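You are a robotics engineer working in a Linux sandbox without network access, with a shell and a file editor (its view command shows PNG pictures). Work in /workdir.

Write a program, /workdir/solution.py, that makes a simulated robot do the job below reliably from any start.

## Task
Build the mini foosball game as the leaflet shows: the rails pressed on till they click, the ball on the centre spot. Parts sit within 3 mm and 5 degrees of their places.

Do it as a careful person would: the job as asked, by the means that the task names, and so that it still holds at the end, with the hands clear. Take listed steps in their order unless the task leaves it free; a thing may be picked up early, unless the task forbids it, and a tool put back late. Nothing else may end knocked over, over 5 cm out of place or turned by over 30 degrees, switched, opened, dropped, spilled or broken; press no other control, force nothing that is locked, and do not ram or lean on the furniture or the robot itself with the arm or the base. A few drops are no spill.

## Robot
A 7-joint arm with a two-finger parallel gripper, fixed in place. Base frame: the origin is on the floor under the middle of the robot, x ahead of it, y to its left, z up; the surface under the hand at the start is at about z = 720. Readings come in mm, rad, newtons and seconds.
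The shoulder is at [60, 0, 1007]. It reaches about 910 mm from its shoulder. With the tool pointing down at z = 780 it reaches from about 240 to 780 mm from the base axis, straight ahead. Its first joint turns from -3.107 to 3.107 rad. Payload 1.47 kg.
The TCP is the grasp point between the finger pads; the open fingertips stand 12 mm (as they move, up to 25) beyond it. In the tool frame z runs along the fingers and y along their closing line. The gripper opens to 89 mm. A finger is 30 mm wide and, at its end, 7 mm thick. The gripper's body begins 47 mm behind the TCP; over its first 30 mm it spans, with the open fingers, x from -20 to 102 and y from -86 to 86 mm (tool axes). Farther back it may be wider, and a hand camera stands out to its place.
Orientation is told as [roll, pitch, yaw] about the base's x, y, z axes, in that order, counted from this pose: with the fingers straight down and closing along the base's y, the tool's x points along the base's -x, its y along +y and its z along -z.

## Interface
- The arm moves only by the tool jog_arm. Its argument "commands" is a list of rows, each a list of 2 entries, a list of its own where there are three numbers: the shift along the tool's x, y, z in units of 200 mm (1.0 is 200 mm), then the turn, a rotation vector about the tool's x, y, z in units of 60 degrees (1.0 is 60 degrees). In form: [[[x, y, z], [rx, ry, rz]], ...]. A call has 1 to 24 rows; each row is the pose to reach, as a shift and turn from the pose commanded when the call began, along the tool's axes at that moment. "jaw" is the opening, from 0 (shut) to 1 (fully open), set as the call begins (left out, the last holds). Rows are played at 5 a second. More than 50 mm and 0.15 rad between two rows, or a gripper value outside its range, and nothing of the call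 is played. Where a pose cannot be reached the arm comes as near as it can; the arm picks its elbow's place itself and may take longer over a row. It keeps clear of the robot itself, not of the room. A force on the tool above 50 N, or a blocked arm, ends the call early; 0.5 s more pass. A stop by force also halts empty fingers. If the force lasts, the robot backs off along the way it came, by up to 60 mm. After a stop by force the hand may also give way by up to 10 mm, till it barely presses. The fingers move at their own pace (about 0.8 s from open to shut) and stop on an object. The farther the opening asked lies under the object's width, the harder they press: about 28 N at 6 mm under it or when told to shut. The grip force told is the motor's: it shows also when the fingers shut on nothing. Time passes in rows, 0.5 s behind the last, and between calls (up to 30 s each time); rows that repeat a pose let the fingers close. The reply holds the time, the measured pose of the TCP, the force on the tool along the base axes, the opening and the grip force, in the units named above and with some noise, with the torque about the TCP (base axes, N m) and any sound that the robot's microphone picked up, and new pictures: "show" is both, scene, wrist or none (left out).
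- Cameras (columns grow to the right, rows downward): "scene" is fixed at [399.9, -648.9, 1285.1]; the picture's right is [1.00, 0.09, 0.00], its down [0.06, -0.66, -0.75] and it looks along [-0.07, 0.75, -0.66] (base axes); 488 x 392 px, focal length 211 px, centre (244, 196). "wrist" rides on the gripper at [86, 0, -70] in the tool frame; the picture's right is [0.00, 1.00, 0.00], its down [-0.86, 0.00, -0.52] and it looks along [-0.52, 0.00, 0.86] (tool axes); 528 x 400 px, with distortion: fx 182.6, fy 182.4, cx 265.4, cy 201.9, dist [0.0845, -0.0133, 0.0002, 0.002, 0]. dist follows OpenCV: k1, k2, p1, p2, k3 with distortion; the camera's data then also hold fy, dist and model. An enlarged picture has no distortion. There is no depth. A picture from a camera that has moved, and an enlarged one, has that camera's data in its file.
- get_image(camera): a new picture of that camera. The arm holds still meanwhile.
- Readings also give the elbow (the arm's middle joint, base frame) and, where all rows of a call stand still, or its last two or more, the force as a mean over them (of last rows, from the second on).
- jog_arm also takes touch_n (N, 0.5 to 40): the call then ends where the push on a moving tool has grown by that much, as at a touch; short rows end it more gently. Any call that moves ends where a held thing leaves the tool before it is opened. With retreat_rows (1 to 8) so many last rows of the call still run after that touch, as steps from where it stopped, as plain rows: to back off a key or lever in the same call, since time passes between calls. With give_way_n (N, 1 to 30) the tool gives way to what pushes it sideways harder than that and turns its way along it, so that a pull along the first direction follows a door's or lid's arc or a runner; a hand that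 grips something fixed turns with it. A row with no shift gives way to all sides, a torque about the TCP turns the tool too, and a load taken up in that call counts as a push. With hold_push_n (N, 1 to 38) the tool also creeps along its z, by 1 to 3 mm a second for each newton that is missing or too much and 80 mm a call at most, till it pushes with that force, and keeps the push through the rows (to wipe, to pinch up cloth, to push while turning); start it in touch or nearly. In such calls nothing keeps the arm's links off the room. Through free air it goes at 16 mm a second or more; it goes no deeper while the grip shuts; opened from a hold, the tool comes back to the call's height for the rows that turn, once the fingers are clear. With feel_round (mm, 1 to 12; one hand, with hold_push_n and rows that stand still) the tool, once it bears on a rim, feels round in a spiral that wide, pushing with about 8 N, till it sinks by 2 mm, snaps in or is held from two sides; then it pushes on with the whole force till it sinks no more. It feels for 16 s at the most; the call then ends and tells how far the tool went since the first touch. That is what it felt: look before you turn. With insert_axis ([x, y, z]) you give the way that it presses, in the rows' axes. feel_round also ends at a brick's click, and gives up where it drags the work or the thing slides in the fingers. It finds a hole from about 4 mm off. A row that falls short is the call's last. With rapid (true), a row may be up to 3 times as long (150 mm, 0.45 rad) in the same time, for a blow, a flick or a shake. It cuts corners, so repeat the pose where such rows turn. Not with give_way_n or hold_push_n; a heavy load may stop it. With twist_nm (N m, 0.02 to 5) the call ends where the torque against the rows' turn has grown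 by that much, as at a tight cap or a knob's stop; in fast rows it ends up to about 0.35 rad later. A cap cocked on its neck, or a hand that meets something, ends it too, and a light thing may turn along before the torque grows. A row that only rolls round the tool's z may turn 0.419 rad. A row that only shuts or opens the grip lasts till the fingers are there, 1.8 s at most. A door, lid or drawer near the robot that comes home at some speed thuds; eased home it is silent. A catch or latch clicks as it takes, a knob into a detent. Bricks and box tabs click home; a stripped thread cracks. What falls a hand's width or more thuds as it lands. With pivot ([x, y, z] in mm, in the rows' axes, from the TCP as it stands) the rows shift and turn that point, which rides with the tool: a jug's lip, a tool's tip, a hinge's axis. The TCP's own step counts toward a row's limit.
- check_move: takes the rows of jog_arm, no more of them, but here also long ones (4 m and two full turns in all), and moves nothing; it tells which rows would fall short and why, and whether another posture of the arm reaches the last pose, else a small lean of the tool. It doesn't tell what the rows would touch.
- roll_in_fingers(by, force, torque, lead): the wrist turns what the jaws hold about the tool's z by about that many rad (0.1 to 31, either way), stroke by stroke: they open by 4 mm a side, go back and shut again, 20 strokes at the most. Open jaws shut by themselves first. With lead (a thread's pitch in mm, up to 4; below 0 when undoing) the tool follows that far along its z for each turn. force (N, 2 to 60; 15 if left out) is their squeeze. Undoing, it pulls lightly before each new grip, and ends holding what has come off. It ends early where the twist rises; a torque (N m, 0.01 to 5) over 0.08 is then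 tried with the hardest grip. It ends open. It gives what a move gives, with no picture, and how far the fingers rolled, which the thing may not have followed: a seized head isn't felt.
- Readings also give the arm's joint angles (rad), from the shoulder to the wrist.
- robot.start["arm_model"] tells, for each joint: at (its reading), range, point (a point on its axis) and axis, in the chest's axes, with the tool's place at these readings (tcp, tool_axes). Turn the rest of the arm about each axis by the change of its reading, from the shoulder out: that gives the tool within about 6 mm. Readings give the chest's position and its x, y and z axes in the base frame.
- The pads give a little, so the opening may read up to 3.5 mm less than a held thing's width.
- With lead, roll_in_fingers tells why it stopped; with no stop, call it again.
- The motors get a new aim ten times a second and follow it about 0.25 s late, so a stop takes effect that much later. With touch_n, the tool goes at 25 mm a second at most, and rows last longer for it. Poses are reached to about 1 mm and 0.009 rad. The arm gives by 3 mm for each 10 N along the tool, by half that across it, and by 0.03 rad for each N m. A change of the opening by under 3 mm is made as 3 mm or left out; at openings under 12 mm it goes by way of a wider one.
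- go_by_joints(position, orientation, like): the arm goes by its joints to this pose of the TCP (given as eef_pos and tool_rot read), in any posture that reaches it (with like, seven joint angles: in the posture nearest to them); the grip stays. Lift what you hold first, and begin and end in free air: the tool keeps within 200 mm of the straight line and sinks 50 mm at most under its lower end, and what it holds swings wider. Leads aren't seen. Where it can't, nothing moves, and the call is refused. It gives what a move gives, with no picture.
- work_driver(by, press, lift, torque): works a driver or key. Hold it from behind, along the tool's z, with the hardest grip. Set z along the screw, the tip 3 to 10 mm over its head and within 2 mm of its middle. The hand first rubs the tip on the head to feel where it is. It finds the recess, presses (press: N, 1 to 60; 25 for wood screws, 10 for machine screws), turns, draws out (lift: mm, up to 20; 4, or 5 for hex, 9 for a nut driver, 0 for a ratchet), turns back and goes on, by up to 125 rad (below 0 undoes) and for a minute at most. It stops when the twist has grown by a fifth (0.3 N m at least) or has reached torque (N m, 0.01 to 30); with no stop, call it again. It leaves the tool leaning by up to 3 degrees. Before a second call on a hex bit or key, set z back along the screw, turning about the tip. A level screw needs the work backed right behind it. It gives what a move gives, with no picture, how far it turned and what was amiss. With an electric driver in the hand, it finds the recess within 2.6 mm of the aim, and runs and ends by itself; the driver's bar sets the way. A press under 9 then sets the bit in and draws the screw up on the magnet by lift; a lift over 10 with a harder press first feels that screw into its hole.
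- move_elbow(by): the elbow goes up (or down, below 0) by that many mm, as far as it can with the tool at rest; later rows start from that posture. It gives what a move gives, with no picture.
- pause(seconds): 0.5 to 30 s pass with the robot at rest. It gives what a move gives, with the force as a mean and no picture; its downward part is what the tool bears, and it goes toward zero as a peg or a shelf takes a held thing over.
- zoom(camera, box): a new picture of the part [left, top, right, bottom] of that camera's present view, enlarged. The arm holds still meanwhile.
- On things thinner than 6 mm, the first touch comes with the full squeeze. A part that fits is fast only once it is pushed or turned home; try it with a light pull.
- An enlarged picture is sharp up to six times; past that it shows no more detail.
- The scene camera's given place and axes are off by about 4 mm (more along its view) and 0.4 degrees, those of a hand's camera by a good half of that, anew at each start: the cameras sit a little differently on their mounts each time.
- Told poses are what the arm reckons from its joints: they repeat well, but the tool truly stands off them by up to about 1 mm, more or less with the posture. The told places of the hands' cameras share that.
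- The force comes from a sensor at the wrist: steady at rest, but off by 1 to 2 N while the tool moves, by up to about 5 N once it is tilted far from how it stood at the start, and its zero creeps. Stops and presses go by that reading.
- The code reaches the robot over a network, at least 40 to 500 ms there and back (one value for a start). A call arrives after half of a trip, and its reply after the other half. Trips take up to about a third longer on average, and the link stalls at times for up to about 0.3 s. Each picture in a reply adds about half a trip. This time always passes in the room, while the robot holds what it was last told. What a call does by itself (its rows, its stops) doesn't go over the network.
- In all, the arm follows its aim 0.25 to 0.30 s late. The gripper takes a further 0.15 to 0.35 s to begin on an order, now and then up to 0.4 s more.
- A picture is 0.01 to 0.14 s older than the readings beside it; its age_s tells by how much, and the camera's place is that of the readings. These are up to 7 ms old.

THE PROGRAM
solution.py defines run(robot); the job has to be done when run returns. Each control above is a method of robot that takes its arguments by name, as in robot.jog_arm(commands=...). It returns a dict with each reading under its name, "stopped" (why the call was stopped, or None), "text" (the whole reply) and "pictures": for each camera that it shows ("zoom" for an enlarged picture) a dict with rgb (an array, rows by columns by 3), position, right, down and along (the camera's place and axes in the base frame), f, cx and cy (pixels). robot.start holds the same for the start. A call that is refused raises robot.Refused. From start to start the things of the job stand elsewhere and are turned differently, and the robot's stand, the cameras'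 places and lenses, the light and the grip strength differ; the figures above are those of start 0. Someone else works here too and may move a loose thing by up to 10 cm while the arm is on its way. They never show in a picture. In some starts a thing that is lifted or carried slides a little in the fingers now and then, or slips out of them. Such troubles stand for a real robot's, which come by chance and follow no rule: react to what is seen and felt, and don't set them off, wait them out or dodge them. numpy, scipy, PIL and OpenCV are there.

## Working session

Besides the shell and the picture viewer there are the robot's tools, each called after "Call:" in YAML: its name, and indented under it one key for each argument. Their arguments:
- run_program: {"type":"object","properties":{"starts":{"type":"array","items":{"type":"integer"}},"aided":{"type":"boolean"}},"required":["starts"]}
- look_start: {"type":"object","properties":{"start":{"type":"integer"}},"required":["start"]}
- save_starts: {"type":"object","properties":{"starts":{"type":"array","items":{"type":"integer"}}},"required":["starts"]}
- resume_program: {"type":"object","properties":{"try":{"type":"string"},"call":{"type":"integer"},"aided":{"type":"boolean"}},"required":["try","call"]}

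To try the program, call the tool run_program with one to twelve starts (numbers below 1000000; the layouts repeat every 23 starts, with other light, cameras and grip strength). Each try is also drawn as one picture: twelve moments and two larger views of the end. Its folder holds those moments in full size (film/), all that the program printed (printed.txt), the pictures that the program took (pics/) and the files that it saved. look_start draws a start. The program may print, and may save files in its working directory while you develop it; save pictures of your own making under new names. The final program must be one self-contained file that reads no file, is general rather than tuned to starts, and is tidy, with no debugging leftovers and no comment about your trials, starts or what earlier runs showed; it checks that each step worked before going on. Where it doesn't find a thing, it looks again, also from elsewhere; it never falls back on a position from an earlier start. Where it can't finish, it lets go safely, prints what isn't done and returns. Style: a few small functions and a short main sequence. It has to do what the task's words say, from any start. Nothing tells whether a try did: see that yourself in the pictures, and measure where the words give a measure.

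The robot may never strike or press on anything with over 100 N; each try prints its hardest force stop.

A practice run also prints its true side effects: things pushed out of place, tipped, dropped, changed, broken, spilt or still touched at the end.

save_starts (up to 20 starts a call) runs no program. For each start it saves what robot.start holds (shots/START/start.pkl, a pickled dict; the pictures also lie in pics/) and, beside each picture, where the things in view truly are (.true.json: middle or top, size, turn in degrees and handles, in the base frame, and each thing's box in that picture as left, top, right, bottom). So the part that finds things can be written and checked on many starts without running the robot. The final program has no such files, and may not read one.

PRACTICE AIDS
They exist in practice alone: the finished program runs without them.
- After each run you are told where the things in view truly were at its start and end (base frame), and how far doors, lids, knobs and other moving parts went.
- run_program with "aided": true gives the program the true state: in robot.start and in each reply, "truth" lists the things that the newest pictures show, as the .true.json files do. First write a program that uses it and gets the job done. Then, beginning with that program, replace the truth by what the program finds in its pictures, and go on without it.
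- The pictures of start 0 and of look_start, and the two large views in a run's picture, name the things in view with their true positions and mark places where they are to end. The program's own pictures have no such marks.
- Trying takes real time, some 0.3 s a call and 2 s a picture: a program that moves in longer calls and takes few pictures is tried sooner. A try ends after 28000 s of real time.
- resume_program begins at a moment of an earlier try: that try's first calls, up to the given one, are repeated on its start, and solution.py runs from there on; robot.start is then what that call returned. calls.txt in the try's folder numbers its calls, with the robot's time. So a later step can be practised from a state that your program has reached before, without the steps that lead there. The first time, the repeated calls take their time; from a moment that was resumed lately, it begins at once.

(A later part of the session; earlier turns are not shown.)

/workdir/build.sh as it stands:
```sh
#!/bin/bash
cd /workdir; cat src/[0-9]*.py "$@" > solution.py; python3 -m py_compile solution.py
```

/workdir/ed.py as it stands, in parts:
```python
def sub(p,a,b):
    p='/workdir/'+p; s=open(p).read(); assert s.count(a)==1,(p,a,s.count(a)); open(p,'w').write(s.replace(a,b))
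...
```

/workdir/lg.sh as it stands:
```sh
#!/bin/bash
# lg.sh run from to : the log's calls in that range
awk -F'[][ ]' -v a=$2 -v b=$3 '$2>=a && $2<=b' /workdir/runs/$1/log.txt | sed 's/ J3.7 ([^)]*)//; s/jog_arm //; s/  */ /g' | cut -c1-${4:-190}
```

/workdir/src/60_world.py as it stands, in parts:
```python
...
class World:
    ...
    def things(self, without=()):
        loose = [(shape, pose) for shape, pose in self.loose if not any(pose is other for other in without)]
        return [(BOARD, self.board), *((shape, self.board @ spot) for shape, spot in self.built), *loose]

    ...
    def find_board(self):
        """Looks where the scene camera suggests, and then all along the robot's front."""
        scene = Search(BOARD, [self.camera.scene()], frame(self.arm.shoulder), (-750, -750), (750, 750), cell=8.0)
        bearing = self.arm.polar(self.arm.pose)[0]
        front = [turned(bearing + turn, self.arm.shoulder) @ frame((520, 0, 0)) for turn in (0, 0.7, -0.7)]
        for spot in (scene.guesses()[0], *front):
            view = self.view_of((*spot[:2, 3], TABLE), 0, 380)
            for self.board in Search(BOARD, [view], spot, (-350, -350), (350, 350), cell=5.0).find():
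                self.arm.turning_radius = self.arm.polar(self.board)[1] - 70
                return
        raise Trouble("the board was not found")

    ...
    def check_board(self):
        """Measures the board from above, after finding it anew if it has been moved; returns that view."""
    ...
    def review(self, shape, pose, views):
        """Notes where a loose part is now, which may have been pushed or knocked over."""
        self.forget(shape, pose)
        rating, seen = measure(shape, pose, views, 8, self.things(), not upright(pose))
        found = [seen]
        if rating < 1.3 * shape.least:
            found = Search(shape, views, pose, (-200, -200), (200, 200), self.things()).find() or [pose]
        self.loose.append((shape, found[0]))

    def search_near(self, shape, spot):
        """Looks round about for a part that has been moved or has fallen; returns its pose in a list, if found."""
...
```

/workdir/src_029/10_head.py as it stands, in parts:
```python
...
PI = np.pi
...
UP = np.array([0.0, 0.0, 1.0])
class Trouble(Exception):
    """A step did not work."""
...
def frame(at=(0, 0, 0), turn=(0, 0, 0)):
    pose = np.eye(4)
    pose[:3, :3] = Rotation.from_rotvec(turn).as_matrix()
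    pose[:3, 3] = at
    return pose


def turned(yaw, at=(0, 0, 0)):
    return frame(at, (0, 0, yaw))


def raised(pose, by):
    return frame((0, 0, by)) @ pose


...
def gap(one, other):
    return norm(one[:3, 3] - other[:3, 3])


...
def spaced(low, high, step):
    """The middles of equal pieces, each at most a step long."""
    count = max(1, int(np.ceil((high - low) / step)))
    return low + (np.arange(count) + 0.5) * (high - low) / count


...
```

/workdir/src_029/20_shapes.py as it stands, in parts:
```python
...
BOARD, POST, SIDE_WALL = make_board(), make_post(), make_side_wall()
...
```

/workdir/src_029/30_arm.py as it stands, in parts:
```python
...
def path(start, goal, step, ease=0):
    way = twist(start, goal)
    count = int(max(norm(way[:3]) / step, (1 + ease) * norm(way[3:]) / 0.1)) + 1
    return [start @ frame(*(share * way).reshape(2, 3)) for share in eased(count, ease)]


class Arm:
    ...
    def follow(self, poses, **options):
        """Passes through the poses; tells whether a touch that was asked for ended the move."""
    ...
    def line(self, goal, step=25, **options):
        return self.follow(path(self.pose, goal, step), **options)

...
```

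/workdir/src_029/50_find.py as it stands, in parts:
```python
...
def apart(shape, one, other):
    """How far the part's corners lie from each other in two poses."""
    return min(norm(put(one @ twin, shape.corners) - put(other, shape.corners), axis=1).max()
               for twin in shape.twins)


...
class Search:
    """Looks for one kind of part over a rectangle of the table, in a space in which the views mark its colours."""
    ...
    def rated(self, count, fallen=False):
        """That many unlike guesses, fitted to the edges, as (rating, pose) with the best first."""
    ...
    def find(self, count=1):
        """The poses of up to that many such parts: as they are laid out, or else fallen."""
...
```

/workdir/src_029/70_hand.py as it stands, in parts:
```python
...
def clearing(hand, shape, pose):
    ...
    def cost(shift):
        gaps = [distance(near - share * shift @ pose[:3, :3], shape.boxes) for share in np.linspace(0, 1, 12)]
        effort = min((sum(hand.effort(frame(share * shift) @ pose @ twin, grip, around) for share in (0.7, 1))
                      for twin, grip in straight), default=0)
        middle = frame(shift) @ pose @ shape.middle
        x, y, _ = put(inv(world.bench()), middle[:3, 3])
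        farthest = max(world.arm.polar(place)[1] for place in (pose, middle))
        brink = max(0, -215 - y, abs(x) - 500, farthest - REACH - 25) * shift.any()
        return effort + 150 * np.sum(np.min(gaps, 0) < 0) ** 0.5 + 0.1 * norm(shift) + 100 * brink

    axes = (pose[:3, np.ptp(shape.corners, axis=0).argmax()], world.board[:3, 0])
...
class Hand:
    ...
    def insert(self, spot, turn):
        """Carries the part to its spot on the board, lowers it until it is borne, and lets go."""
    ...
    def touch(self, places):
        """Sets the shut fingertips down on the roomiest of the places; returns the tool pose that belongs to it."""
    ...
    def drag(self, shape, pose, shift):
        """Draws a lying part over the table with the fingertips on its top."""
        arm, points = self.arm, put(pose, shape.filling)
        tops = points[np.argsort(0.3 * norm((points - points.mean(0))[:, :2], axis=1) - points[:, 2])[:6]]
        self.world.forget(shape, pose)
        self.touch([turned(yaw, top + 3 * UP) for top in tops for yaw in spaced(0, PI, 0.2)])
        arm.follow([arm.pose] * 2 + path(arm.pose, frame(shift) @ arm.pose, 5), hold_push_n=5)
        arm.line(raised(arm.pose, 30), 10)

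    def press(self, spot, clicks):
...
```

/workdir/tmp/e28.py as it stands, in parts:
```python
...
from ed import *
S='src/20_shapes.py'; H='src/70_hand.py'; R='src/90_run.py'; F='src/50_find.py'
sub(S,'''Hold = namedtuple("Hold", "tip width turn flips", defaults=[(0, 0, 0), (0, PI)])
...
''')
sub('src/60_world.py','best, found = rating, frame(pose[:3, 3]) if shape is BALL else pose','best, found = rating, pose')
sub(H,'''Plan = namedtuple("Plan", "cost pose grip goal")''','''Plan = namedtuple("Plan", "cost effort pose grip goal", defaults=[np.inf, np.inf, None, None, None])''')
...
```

```bash
cd /workdir && ./lg.sh 029_start143 881 962 170 | grep -v ' fit \| measure' | head -70
```

```text
[881 1965] IDENTIFY short rail 3 (433.7 423.2 757.7)(-0.05 0.52 0.86)
[881 1965] TRUE (261 599 804)y46t0
[882 1972] . 24 (358.6 479.5 904.4) (-0.3 -0.1 -118.7) F (0.1 -0.5 -0.7) T (0.09 0.01 0.00) w 88.4 
[883 1974] . 2 (358.5 483.8 904.8) (0.1 0.3 -121.7) F (0.1 -0.4 -0.8) T (0.07 0.01 0.00) w 88.4 
[885 1979] . 22 (380.4 486.4 894.6) (-0.3 0.0 -35.6) F (0.0 -0.7 -0.8) T (0.10 0.00 0.00) w 88.4 
[886 1979] STRAYS []
[886 1979] PLAN short rail none
[886 1979] PLAN short rail 0 (203.1 540.7 813.9) up (0.00 -0.00 1.00) grip (-12.0 0.0 27.5) 26 lean 0 0 spin -0.53 0.03 to (147 0 76) (0 0 1)
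[886 1979] PLAN short rail none
[886 1979] PLAN short rail 0 (203.1 540.7 813.9) up (0.00 0.00 1.00) grip (-12.0 0.0 27.5) 26 lean 0 0 spin -0.53 0.03 to (147 0 76) (0 0 1)
[886 1979] PLAN short rail none
[886 1979] PLAN short rail 0 (412.7 334.5 813.9) up (0.00 -0.00 1.00) grip (-12.0 0.0 27.5) 26 lean 0 0 spin 0.04 0.03 to (147 0 76) (0 0 1)
[886 1979] PLAN short rail none
[886 1979] PLAN short rail 0 (412.7 334.5 813.9) up (0.00 0.00 1.00) grip (-12.0 0.0 27.5) 26 lean 0 0 spin 0.04 0.03 to (147 0 76) (0 0 1)
[886 1979] PLAN short rail none
[886 1979] PLAN short rail none
[886 1979] PLAN short rail none
[886 1979] PLAN short rail 0 (203.1 540.7 813.9) up (0.00 -0.00 1.00) grip (-12.0 0.0 27.5) 26 lean 0 0 spin -0.53 0.03 to (147 0 76) (0 0 1)
[886 1979] PLAN short rail none
[886 1979] PLAN short rail 0 (203.1 540.7 813.9) up (0.00 0.00 1.00) grip (-12.0 0.0 27.5) 26 lean 0 0 spin -0.53 0.03 to (147 0 76) (0 0 1)
[886 1979] PLAN short rail none
[886 1979] PLAN short rail 0 (412.7 334.5 813.9) up (0.00 -0.00 1.00) grip (-12.0 0.0 27.5) 26 lean 0 0 spin 0.04 0.03 to (147 0 76) (0 0 1)
[886 1979] PLAN short rail none
[886 1979] PLAN short rail 0 (412.7 334.5 813.9) up (0.00 0.00 1.00) grip (-12.0 0.0 27.5) 26 lean 0 0 spin 0.04 0.03 to (147 0 76) (0 0 1)
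[886 1979] PLAN short rail none
[886 1979] PLAN short rail none
[886 1979] CLEARING short rail (-0 -120 0)
[887 2007] . 24 {'jaw': 0} (426.1 413.7 882.8) (-0.2 0.0 -137.7) F (0.2 -0.5 -0.6) T (0.10 0.04 0.01) w 0.0 
[888 2008] . 2 {'jaw': 0} (430.9 415.0 882.2) (0.1 0.2 -140.6) F (0.1 -0.5 -0.8) T (0.09 0.02 0.00) w 0.0 
[889 2011] . 3 {'touch_n': 5} (430.3 415.3 822.2) (0.1 0.2 -140.5) F (0.1 -0.4 -0.3) T (0.06 0.01 0.01) w 0.0 
[890 2012] . 10 {'touch_n': 4} (430.9 414.4 814.0) (0.2 0.1 -140.5) F (-0.2 -0.9 0.6) T (0.07 0.02 0.01) w 0.0 stopped in row 5: TOUCH
[891 2018] . 24 {'hold_push_n': 5} (359.3 344.9 814.9) (-0.3 1.6 -140.6) F (8.6 10.4 5.4) T (0.29 -0.04 -0.05) w 0.0 
[892 2019] . 2 {'hold_push_n': 5} (344.5 328.8 814.5) (0.1 -0.3 -140.7) F (4.6 10.3 4.7) T (0.30 0.02 -0.10) w 0.0 
[893 2020] . 4 (340.7 321.3 837.5) (0.6 -1.6 -140.6) F (0.4 -0.3 -0.7) T (0.06 0.05 0.00) w 0.0 
[893 2020] DRAG short rail done
[894 2026] . 24 {'jaw': 1} (361.3 303.4 893.0) (0.1 -0.2 124.4) F (0.1 -0.3 -0.6) T (0.06 0.02 0.00) w 88.8 
[895 2028] . 6 {'jaw': 1} (364.7 300.0 895.7) (0.0 0.2 108.4) F (0.2 -0.3 -0.5) T (0.06 0.02 0.00) w 88.8 
[897 2033] . 24 {'jaw': 1} (375.9 356.9 895.8) (0.2 0.0 -143.6) F (0.3 -0.5 -0.4) T (0.09 0.03 0.01) w 88.8 
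[898 2035] . 5 {'jaw': 1} (376.8 362.3 894.9) (-0.2 0.0 -131.1) F (0.0 -0.4 -0.5) T (0.08 -0.01 0.00) w 88.8 
[900 2040] . 24 {'jaw': 1} (323.1 344.5 895.2) (0.2 0.0 -23.6) F (0.2 -0.4 -0.7) T (0.08 0.03 0.00) w 88.8 
[901 2042] . 5 {'jaw': 1} (316.7 341.3 894.9) (-0.2 0.3 -11.0) F (0.3 -0.4 -0.5) T (0.07 0.04 0.01) w 88.8 
[902 2042] IDENTIFY short rail 1
[902 2042] TRUE (271 569 804)y26t0
[903 2050] . 24 (270.8 430.8 968.9) (0.2 -0.1 -113.0) F (0.5 -0.6 -0.7) T (0.10 0.07 0.01) w 88.8 
[904 2051] . 2 (269.6 433.2 970.5) (-0.3 0.1 -115.5) F (0.3 -0.6 -0.8) T (0.10 0.05 0.01) w 88.8 
[906 2055] . 14 (444.7 260.2 972.0) (0.0 0.0 -146.0) F (0.2 -0.5 -0.7) T (0.09 0.04 0.02) w 88.8 
[908 2060] . 23 (343.0 348.4 970.1) (0.3 -0.1 -56.2) F (0.6 -0.5 -0.6) T (0.09 0.10 0.01) w 88.8 
[910 2064] . 17 (422.7 253.1 970.4) (-0.2 0.1 3.3) F (0.4 -0.5 -0.5) T (0.08 0.06 0.01) w 88.8 
[912 2068] . 13 (254.2 415.3 971.2) (-0.1 0.0 32.8) F (0.6 -0.6 -0.6) T (0.11 0.08 0.01) w 88.8 
[913 2068] FIND short rail 0.04(327 324 720)(0.0 0.0 1.0) 0.03(306 328 720)(0.0 0.0 1.0)
[913 2068] FALLEN short rail 0.35(293 321 797)(0.0 0.0 1.0) 0.34(410 481 796)(0.0 0.0 1.0) 0.31(289 327 797)(-0.0 0.0 1.0) 0.29(293 319 796)(-0.0 -0.1 1.0) 0.23(415 471 7
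[914 2090] . 24 {'jaw': 1} (279.4 371.4 958.3) (-0.1 0.1 -64.2) F (0.2 -0.4 -0.6) T (0.07 0.03 0.02) w 88.8 
[915 2095] . 24 {'jaw': 1} (302.0 309.3 941.6) (-0.1 0.0 160.1) F (0.3 -0.3 -0.6) T (0.05 0.05 0.01) w 88.8 
[916 2098] . 14 {'jaw': 1} (307.4 287.3 935.6) (-0.1 0.0 113.7) F (0.2 -0.6 -0.6) T (0.09 0.03 0.00) w 88.8 
[918 2104] . 24 {'jaw': 1} (313.6 344.7 935.5) (0.3 0.0 -138.8) F (0.6 -0.5 -0.8) T (0.08 0.09 0.00) w 88.8 
[919 2106] . 5 {'jaw': 1} (314.1 350.1 935.4) (-0.1 0.1 -125.7) F (0.3 -0.6 -0.8) T (0.10 0.05 0.02) w 88.8 
[921 2111] . 24 {'jaw': 1} (262.4 328.0 934.8) (0.1 0.1 -18.7) F (0.3 -0.6 -0.7) T (0.10 0.05 0.01) w 88.8 
[922 2113] . 5 {'jaw': 1} (256.5 324.9 936.1) (-0.2 0.0 -5.6) F (0.4 -0.6 -0.7) T (0.11 0.06 0.01) w 88.8 
[924 2121] . 24 {'jaw': 1} (322.1 381.7 935.0) (-0.3 -0.2 -107.4) F (0.3 -0.6 -1.0) T (0.10 0.03 0.01) w 88.8 
[925 2127] . 24 {'jaw': 1} (412.0 441.6 936.0) (0.1 0.3 129.7) F (0.1 -0.6 -0.7) T (0.09 0.01 0.02) w 88.8 
[926 2128] . 6 {'jaw': 1} (424.6 447.8 935.5) (-0.3 -0.1 113.8) F (0.4 -0.7 -0.7) T (0.11 0.05 0.02) w 88.8 
[928 2134] . 24 {'jaw': 1} (412.8 480.8 934.9) (-0.2 0.0 -138.7) F (0.3 -0.6 -0.6) T (0.10 0.04 0.02) w 88.8 
[929 2136] . 5 {'jaw': 1} (431.1 510.2 934.1) (0.2 -0.2 -126.1) F (0.2 -0.6 -0.6) T (0.10 0.03 0.02) w 88.8 
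[931 2141] . 24 {'jaw': 1} (363.4 463.4 935.3) (0.1 0.1 -18.4) F (0.3 -0.4 -0.6) T (0.06 0.04 0.01) w 88.8 
[932 2143] . 5 {'jaw': 1} (374.0 484.4 934.6) (0.4 -0.1 -5.8) F (0.2 -0.8 -0.7) T (0.13 0.03 0.01) w 88.8 
[934 2151] . 24 {'jaw': 1} (381.6 406.4 936.1) (0.0 0.2 -107.9) F (0.3 -0.7 -0.7) T (0.11 0.05 0.01) w 88.8 
[935 2157] . 24 {'jaw': 1} (440.5 377.3 935.7) (0.0 0.1 126.3) F (0.4 -0.5 -0.7) T (0.08 0.05 0.02) w 88.8 
[936 2159] . 7 {'jaw': 1} (453.6 376.1 935.1) (0.1 0.1 106.7) F (0.3 -0.5 -0.8) T (0.08 0.04 0.01) w 88.8 
[938 2164] . 24 {'jaw': 1} (453.7 418.5 936.1) (0.1 0.0 -145.4) F (0.4 -0.5 -0.6) T (0.08 0.06 0.02) w 88.8 
[939 2166] . 5 {'jaw': 1} (467.3 437.3 934.8) (0.2 0.3 -133.0) F (0.3 -0.5 -0.7) T (0.09 0.05 0.02) w 88.8 
```

```bash
cd /workdir && ./lg.sh 029_start147 583 626 220 | grep -v '\] \. ' | head -40; ls runs/029_start147/near*; cat tmp/near.py tmp/t40.py
```

```text
[584 1137] fit long rail 1 (-0.09 -1.53 0.00)(0.00 0.00 0.54) 0.59
[584 1137] measure long rail 0.28 (476.9 -119.1 720.0) (0.00 0.00 1.00)
[586 1141] GRASP long rail done
[587 1143] TROUBLE in insert it slipped out of the fingers
[592 1151] fit board 1 (-0.19 -0.18 0.07)(0.00 0.00 0.02) 0.81
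[602 1171] FIND short rail 0.40(538 -118 720)(0.0 0.0 1.0) 0.27(357 -208 720)(0.0 0.0 1.0) 0.20(493 -118 720)(0.0 0.0 1.0)
[602 1171] REVIEW short rail (357 -207 720) (538 -118 720) (0.0 0.0 1.0)
[602 1171] FIND long rail 0.07(369 -209 720)(0.0 0.0 1.0) 0.04(251 -313 720)(0.0 0.0 1.0)
[602 1171] FALLEN long rail 0.14(297 -200 723)(-0.0 -0.0 1.0) 0.12(561 -410 820)(0.2 0.1 1.0) 0.07(367 -209 720)(-0.0 -0.0 1.0) 0.07(373 -209 720)(-0.0 -0.0 1.0) 0.03(195 -308 714)(-0.0 0.8 0.6)
[612 1217] fit long rail 3 (0.23 -1.82 -1.52)(-0.13 -1.20 0.82) 0.4
[612 1217] measure long rail 0.2 (296.9 -202.0 721.3) (-0.01 -0.01 1.00)
[612 1217] fit long rail 3 (0.01 -0.06 -0.07)(-0.09 -0.07 0.05) 0.4
[612 1217] measure long rail 0.2 (296.9 -202.1 721.3) (-0.01 -0.01 1.00)
[622 1247] fit long rail 3 (7.67 0.23 0.80)(0.81 0.08 0.24) 0.34
[622 1247] measure long rail 0.12 (361.6 -208.3 720.8) (-0.00 0.01 1.00)
[622 1247] fit long rail 3 (0.05 -0.00 0.01)(0.05 0.01 0.01) 0.34
[622 1247] measure long rail 0.12 (361.5 -208.3 720.8) (-0.00 0.01 1.00)
[622 1247] IDENTIFY long rail 2 (296.9 -202.1 721.3)(-0.01 -0.01 1.00)
[622 1247] TRUE (478 -119 728)y0t0
[624 1254] fit board 1 (-0.47 0.05 0.06)(0.00 0.00 -0.08) 0.81
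[626 1260] fit red 3-player rod 2 (0.16 0.36 0.98)(-2.04 0.17 0.13) 0.6
[626 1260] measure red 3-player rod 0.41 (503.7 183.0 787.9) (-0.00 -0.04 1.00)
[626 1260] measure blue 3-player rod 0.31 (505.8 253.3 787.5) (0.01 0.02 1.00)
[626 1260] measure blue 2-player rod 0.29 (503.5 112.9 788.0) (0.00 0.02 1.00)
[626 1260] fit red 2-player rod 2 (-0.87 -0.40 0.91)(0.62 0.21 -0.18) 0.61
[626 1260] measure red 2-player rod 0.25 (506.0 323.7 787.8) (-0.00 0.01 1.00)
[626 1260] STRAYS []
[626 1260] PLAN long rail 0 (296.9 -202.1 721.3) up (-0.01 -0.01 1.00) grip (50.7 0.0 29.8) 26 lean 11 10 spin 0.52 1.09 to (-0 87 76) (0 0 1)
runs/029_start147/near0220.pkl
runs/029_start147/near0281.pkl
runs/029_start147/near0622.pkl
from ds import *
import time
SH={s.name:s for s in (BOARD,*SEARCH_ORDER)}
def loadnear(f):
    d=pickle.load(open(f,'rb')); vs=[]
    for rgb,focal,centre,pose,hand,opening,k in d['views']:
        v=View.__new__(View); v.rgb=rgb.astype(np.float32); v.focal,v.centre,v.pose,v.hand,v.opening=focal,centre,pose,hand,opening; vs.append(v)
    B=d['things'][0][1]; bench=B@turned(PI*(B[:3,1]@(B[:3,3]-(60,0,1007))<0),(0,0,-24))
    d['bench']=bench; key=re.search(r'\d+_start\d+',f)[0]; TC=json.load(open('/workdir/tmp/tc.json'))
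    for v in vs: v.table=np.float32(d.get('table',TC.get(key)))
    return d,SH[d['shape']],vs,[(SH[n],p) for n,p in d['things']]
def txt(R): return ' '.join(f'{r:.2f}{p[:3,3].round().astype(int).tolist()}{p[2,:3].round(1).tolist()}' for r,p in R)
def crop(v,items,at,half=110,scale=2):
    im=draw(v,items,scale); u,w=(v.pixels(at)*scale).astype(int); h=half*scale
    return np.pad(im,((h,h),(h,h),(0,0)))[np.clip(w,0,im.shape[0]):,np.clip(u,0,im.shape[1]):][:2*h,:2*h]
if __name__=='__main__':
    ims=[]
    for f in sys.argv[1:]:
        d,sh,vs,oth=loadnear(f); t0=time.time()
        x=put(inv(d['bench']),d['spot'])[0]; A=Search(sh,vs[:5],d['bench'],(x-320,-380),(x+320,240),oth)
        R0,R1=A.rated(3),A.rated(6,True)
        print(f[-30:],sh.name,round(time.time()-t0),'\n  N',txt(R0[:2]),'\n  F',txt(R1[:3]))
        p=max(R0+R1,key=lambda e:e[0])[1]; c=put(p,sh.corners).mean(0)
        ims+=[crop(v,[(sh,p)],c,100,2) for v in sorted(vs[:5],key=lambda v:norm(v.pixels(c)-np.array(v.rgb.shape[1::-1])/2))[:3]]
    sheet(ims,'o',3)
# what the planner would do with the parts found in near files
from near import *
def lean(p): return round(float(np.degrees(np.arccos(np.clip(-p[2,2],-1,1)))))
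start=load(7)[0]['start']
def state(f):
    d,sh,vs,oth=loadnear(f); w=World(Fake(start)); w.board=oth[0][1]; st=w.steps(); k=0
    while k<len(st) and k+1<len(oth) and oth[k+1][0] is st[k][0] and apart(st[k][0],oth[k+1][1],w.board@st[k][1])<1: k+=1
    w.built=st[:k]; w.loose=oth[k+1:]+[(sh,p) for p in d['found']]
    return d,sh,vs,w,st[k][1]
def ptxt(w,m):
    if m.pose is None: return 'none'
    return f"{m.cost:.0f} eff {m.effort:.0f} L{lean(m.pose@m.grip.tool)},{lean(m.goal@m.grip.tool)} g{m.grip.tool[:3,3].round().astype(int)} o{m.grip.opening:.0f} to {(inv(w.bench())@m.goal)[:2,3].round().astype(int)}"
if __name__=='__main__':
  for f in sys.argv[1:]:
    d,sh,vs,w,spot=state(f); h=Hand(w)
    if not d['found']: print(f[-22:],'none'); continue
    p=d['found'][0]; t0=time.time(); B=inv(w.bench()); goal=w.board@spot
    m=next_move(h,sh,[p],goal)
    s=f"{f[-24:-4]} {sh.name} at {(B@p@sh.middle)[:3,3].round().astype(int)} y{np.degrees(heading((B@p)[:3,0])):.0f} up {p[2,:3].round(1)} "+ptxt(w,m)
    if m.effort>CRAMPED/2 and (not upright(p) or sh in RAILS):
        o=next_move(h,sh,[q for q in w.known(sh) if upright(q) and q is not p and clearance(sh,p,sh,q)<25],goal)
        if o.cost<AWKWARD: s+=' OTHER '+ptxt(w,o)
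        elif m.effort>CRAMPED:
            c=clearing(h,sh,p); q=frame(c)@p; w.loose[-1]=(sh,q)
            s+=f" DRAG {(B[:3,:3]@c).round().astype(int)[:2]} -> "+ptxt(w,next_move(h,sh,[q],goal))
    print(s,'t',round(time.time()-t0),flush=True)
```

```bash
cd /workdir && ./lg.sh 029_start143 943 962 200 | grep -v '\] \. '; ls runs/029_start143/pics | tail -12; cat tmp/ds.py; cat tmp/t45.py
```

```text
[943 2173] fit short rail 3 (8.38 0.03 -0.19)(-0.65 -1.40 0.85) 0.56
[943 2173] measure short rail 0.17 (439.4 419.1 796.4) (0.00 -0.01 1.00)
[943 2173] measure short rail 0.17 (439.4 419.1 796.4) (0.00 -0.01 1.00)
[943 2173] IDENTIFY short rail 3 (290.0 326.6 796.5)(0.00 -0.00 1.00)
[943 2173] TRUE (271 569 804)y26t0
[946 2182] fit board 1 (3.09 -11.27 -0.10)(0.00 0.00 -2.26) 0.18
[949 2186] fit board 1 (1.38 1.96 0.00)(0.00 0.00 0.81) 0.58
[949 2186] measure board 0.1 (334.1 435.6 744.0) (0.00 0.00 1.00)
[949 2186] measure board 0.05 (346.3 451.5 744.0) (0.00 0.00 1.00)
[949 2186] measure board 0.01 (198.1 347.1 744.0) (0.00 0.00 1.00)
[949 2186] measure board 0.01 (174.8 361.4 744.0) (0.00 0.00 1.00)
[949 2186] FIND board 0.10(334 436 744)(0.0 0.0 1.0) 0.05(346 451 744)(0.0 0.0 1.0) 0.01(175 361 744)(0.0 0.0 1.0)
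[951 2191] fit board 1 (-3.33 2.19 0.00)(0.00 0.00 3.68) 0.51
[951 2191] measure board 0.12 (334.5 435.7 744.0) (0.00 0.00 1.00)
[951 2191] measure board 0.06 (348.5 452.1 744.0) (0.00 0.00 1.00)
[951 2191] measure board 0.03 (249.4 200.7 744.0) (0.00 0.00 1.00)
[951 2191] measure board 0.02 (262.5 206.1 744.0) (0.00 0.00 1.00)
[951 2191] FIND board 0.12(335 436 744)(0.0 0.0 1.0) 0.06(348 452 744)(0.0 0.0 1.0) 0.03(249 201 744)(0.0 0.0 1.0)
[953 2198] fit board 1 (10.69 1.85 0.00)(0.00 0.00 -0.18) 0.23
[953 2198] measure board 0.02 (277.4 347.0 744.0) (0.00 0.00 1.00)
[953 2198] measure board 0.02 (267.7 362.0 744.0) (0.00 0.00 1.00)
[953 2198] fit board 1 (4.32 1.70 0.00)(0.00 0.00 -0.04) 0.32
[953 2198] measure board 0.03 (454.0 430.7 744.0) (0.00 0.00 1.00)
[953 2198] fit board 1 (-12.33 5.49 0.00)(0.00 0.00 2.95) 0.35
[953 2198] measure board -0.0 (413.8 571.9 744.0) (0.00 0.00 1.00)
[953 2198] FIND board 0.03(454 431 744)(0.0 0.0 1.0) 0.02(277 347 744)(0.0 0.0 1.0) 0.02(268 362 744)(0.0 0.0 1.0)
[958 2212] fit board 1 (2.26 -9.11 0.00)(0.00 0.00 2.22) 0.24
[958 2212] measure board 0.02 (297.9 375.5 744.0) (0.00 0.00 1.00)
[958 2212] measure board 0.0 (306.7 359.0 744.0) (0.00 0.00 1.00)
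[958 2212] FIND board 0.02(298 376 744)(0.0 0.0 1.0) 0.00(307 359 744)(0.0 0.0 1.0)
[958 2212] TROUBLE in strays the board was not found
[962 2221] END cpu 505 views 308
981_zoom.json
981_zoom.png
984_zoom.json
984_zoom.png
987_zoom.json
987_zoom.png
991_zoom.json
991_zoom.png
994_zoom.json
994_zoom.png
997_zoom.json
997_zoom.png
import sys,pickle,glob,json,re
sys.path.insert(0,'/workdir/tmp')
import numpy as np
src=''.join(open(f).read() for f in sorted(glob.glob('/workdir/src/[0-9]*.py')))
exec(compile(src,'solution','exec'))
STARTS=[1,2,4,6,7,10,12,17,20,21]
NAMES={'game board':BOARD,'corner post':POST,'side wall':SIDE_WALL,'red goal wall':RED_WALL,'blue goal wall':BLUE_WALL,'red two-player rod':RED_TWO,'red three-player rod':RED_THREE,'blue two-player rod':BLUE_TWO,'blue three-player rod':BLUE_THREE,'small ball':BALL,'long rail':LONG_RAIL,'short rail':SHORT_RAIL}
def tpose(t):
    s=NAMES[t['name']]; T=turned(np.radians(t['yaw']),t['centre'])
    if 'rod' in t['name']: return T@turned(PI/2)@frame((-22,0,12))@turned(0) if False else T@turned(-PI/2)@frame((-22,0,12))
    off={BOARD:(0,0,12),POST:(0,0,-42),SIDE_WALL:(0,0,-30),RED_WALL:(0,-10.5,-30),BLUE_WALL:(0,-10.5,-30),BALL:(0,0,0)}.get(s,(0,0,-8))
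    return T@frame(off)
class Fake:
    def __init__(s,start): s.start=start
def load(s):
    d=pickle.load(open(f'/workdir/runs/007_start{s}/data.pkl','rb'))
    cam=Camera(Arm(Fake(d['start'])))
    T={}
    for _,_,tr in d['log']:
        for t in tr: T[(t['name'],tuple(t['centre']))]=t
    views=[View(p,camera_pose(p),camera_pose(p)@inv(cam.mount),o,cam.table) for p,o,_ in d['log']]
    return d,cam,views,list(T.values())
def draw(view,items,scale=1):
    im=cv2.resize(view.rgb,None,fx=scale,fy=scale,interpolation=cv2.INTER_CUBIC).clip(0,255).astype('u1')
    for shape,pose,*col in items:
        rows=shape.outline(put(inv(pose),view.pose[:3,3])); P=put(pose,rows[:,:3]); P=P[view.sees(P)]
        for u,v in (view.pixels(P)+.5)*scale-.5: im[int(round(v)),int(round(u))]=col[0] if col else (255,0,255)
    return im
def sheet(ims,name,cols):
    h=max(i.shape[0] for i in ims); w=max(i.shape[1] for i in ims)
    ims=[np.pad(i,((0,h-i.shape[0]),(0,w-i.shape[1]),(0,0))) for i in ims]
    ims+= [ims[0]*0]*(-len(ims)%cols)
    cv2.imwrite(f'/workdir/tmp/{name}.png',np.vstack([np.hstack(ims[i:i+cols]) for i in range(0,len(ims),cols)])[...,::-1])
class Ax:
    C=dict(k=(0,0,0),r=(255,0,0),b=(0,0,255),orange=(255,140,0),g=(0,160,0),y=(200,200,0),c=(0,200,200),m=(255,0,255))
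    def __init__(s,xr,yr,xt,yt,w=500,h=340):
        s.im=np.full((h,w,3),255,'u1'); s.xr,s.yr,s.w,s.h=xr,yr,w,h
        for x in np.arange(xr[0],xr[1],xt): u=s.at(x,yr[0])[0]; s.im[:,u]=220; cv2.putText(s.im,f'{x:.3g}',(u,h-3),0,.35,(0,0,0))
        for y in np.arange(yr[0]+yt,yr[1],yt): v=s.at(xr[0],y)[1]; s.im[v]=220; cv2.putText(s.im,f'{y:.3g}',(2,v),0,.35,(0,0,0))
    def at(s,x,y): return int((x-s.xr[0])/(s.xr[1]-s.xr[0])*(s.w-1)),int((s.yr[1]-y)/(s.yr[1]-s.yr[0])*(s.h-1))
    def plot(s,x,y,m='.',c='k',ms=3): cv2.circle(s.im,s.at(x,y),1 if ms>2 else 0,s.C[c],-1)
from near import *
import glob
def fits(R):
    f=open(R+'/fits.pkl','rb')
    while True:
        try: yield pickle.load(f)
        except Exception: return
for R in sorted(glob.glob('/workdir/runs/02[678]_*')):
    files=sorted(glob.glob(R+'/pics/*_zoom.png'),key=lambda f:int(f.split('/')[-1].split('_')[0]))
    zooms=[int(l.split()[0]) for l in open(R+'/calls.txt') if l.split()[-1:]==['zoom']]; out=[]
    for d in fits(R):
        sp=np.array(d['spread'])
        if d['shape']!='side wall' or len(d['views'])!=1 or sp[2]!=0 or d['n'] not in zooms or zooms.index(d['n'])>=len(files): continue
        v=View.__new__(View); v.rgb=cv2.GaussianBlur(cv2.imread(files[zooms.index(d['n'])])[...,::-1].astype('f4'),(0,0),.7); v.focal,v.centre,v.pose,v.hand,v.opening=d['views'][0]
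        oth=[(SH[n],p) for n,p in d['others']]
        p0=d['got'][0]; p,s=fit(SIDE_WALL,d['pose'],[v],SIDE_WALL.play(sp[0])*(1,1,0,1,0,1),d['axes'],oth)
        top=put(inv(p0)@p,(0,0,60))
        out.append(f"{np.degrees(np.arcsin(p[2,1])):.0f}/{top[1]:.1f}/{100*(s-d['got'][1]):.0f}")
    print(R[-12:],' '.join(out))
```

```bash
cd /workdir && cat > tmp/e30.py <<'EOF'
import sys; sys.path.insert(0,'/workdir')
from ed import *
sub('src/60_world.py','''            for self.board in Search(BOARD, [view], spot, (-350, -350), (350, 350), cell=5.0).find():
                self.arm.turning_radius''','''            rating, pose = Search(BOARD, [view], spot, (-350, -350), (350, 350), cell=5.0).rated(4)[0]
            if rating > BOARD.least / (2 if self.built else 1):
                self.board = pose
                self.arm.turning_radius''')
sub('src/60_world.py','''        found = [seen]
        if rating < 1.3 * shape.least:
            found = Search(shape, views, pose, (-200, -200), (200, 200), self.things()).find() or [pose]
        self.loose.append((shape, found[0]))
''','''        if rating < 1.3 * shape.least:
            found = Search(shape, views, pose, (-200, -200), (200, 200), self.things()).find()
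            seen = next((other for other in found if rating < shape.least / 2 or apart(shape, pose, other) < 60), pose)
        self.loose.append((shape, seen))
''')
sub('src/70_hand.py','''        return effort + 150 * np.sum(np.min(gaps, 0) < 0) ** 0.5 + 0.1 * norm(shift) + 100 * brink
''','''        pushing = np.sum(np.min(gaps, 0) < 0) ** 0.5
        return 60 * np.log1p(effort / 60) + 150 * pushing + 0.05 * norm(shift) + 100 * brink
''')
sub('src/70_hand.py','''        self.touch([turned(yaw, top + 3 * UP) for top in tops for yaw in spaced(0, PI, 0.2)])
        arm.follow([arm.pose] * 2 + path(arm.pose, frame(shift) @ arm.pose, 5), hold_push_n=5)
        arm.line(raised(arm.pose, 30), 10)
''','''        tool = self.touch([turned(yaw, top + 3 * UP) for top in tops for yaw in spaced(0, PI, 0.2)])
        if gap(tool, arm.pose) > 9:
            raise Trouble("something else is in the way")
        arm.follow([arm.pose] * 2 + path(arm.pose, frame(shift) @ arm.pose, 5), hold_push_n=5)
        arm.line(raised(arm.pose, 30), 10)
        self.world.check_board()
''')
EOF
python3 tmp/e30.py && ./build.sh && cd tmp && ls ../runs/02[6-9]_*/near*.pkl | wc -l && (timeout 560 python3 t40.py $(ls ../runs/02[89]_*/near*.pkl) > t40_new.txt; grep -c . t40_new.txt; grep DRAG t40_new.txt | cut -c1-230)
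```

```text
248
90
28_start136/near0086 corner post at [ -54 -192   12] y-90 up [ 1.  0. -0.] none DRAG [85  0] -> 151 eff 51 L0,0 g[15  0 56] o36 to [42  0] t 8
28_start140/near0143 corner post at [ -91 -183   12] y-56 up [ 1. -0. -0.] none DRAG [ 41 -29] -> 126 eff 26 L21,21 g[19  0 51] o30 to [-42   0] t 10
28_start140/near0173 corner post at [ -91 -184   12] y-166 up [ 1. -0.  0.] none DRAG [ 41 -29] -> 46 eff 39 L20,69 g[19  0 61] o36 to [0 0] t 10
29_start143/near0881 short rail at [104  -5  45] y90 up [-0.1  0.5  0.9] none DRAG [0 0] -> none t 24
29_start145/near0254 side wall at [ 17 154   4] y5 up [ 0.  1. -0.] none DRAG [0 0] -> none t 23
29_start145/near0311 side wall at [ 24 104  15] y180 up [-0.   0.9 -0.4] none DRAG [0 0] -> none t 20
29_start146/near0094 corner post at [  54 -188   12] y113 up [ 1.  0. -0.] 621 eff 618 L31,59 g[19  0 64] o30 to [0 0] DRAG [-31  40] -> 14 eff 7 L21,69 g[19  0 61] o36 to [0 0] t 10
```

```bash
cd /workdir && ./build.sh dbg/log.py && cp -r src src_030
```

```text
(no output)
```

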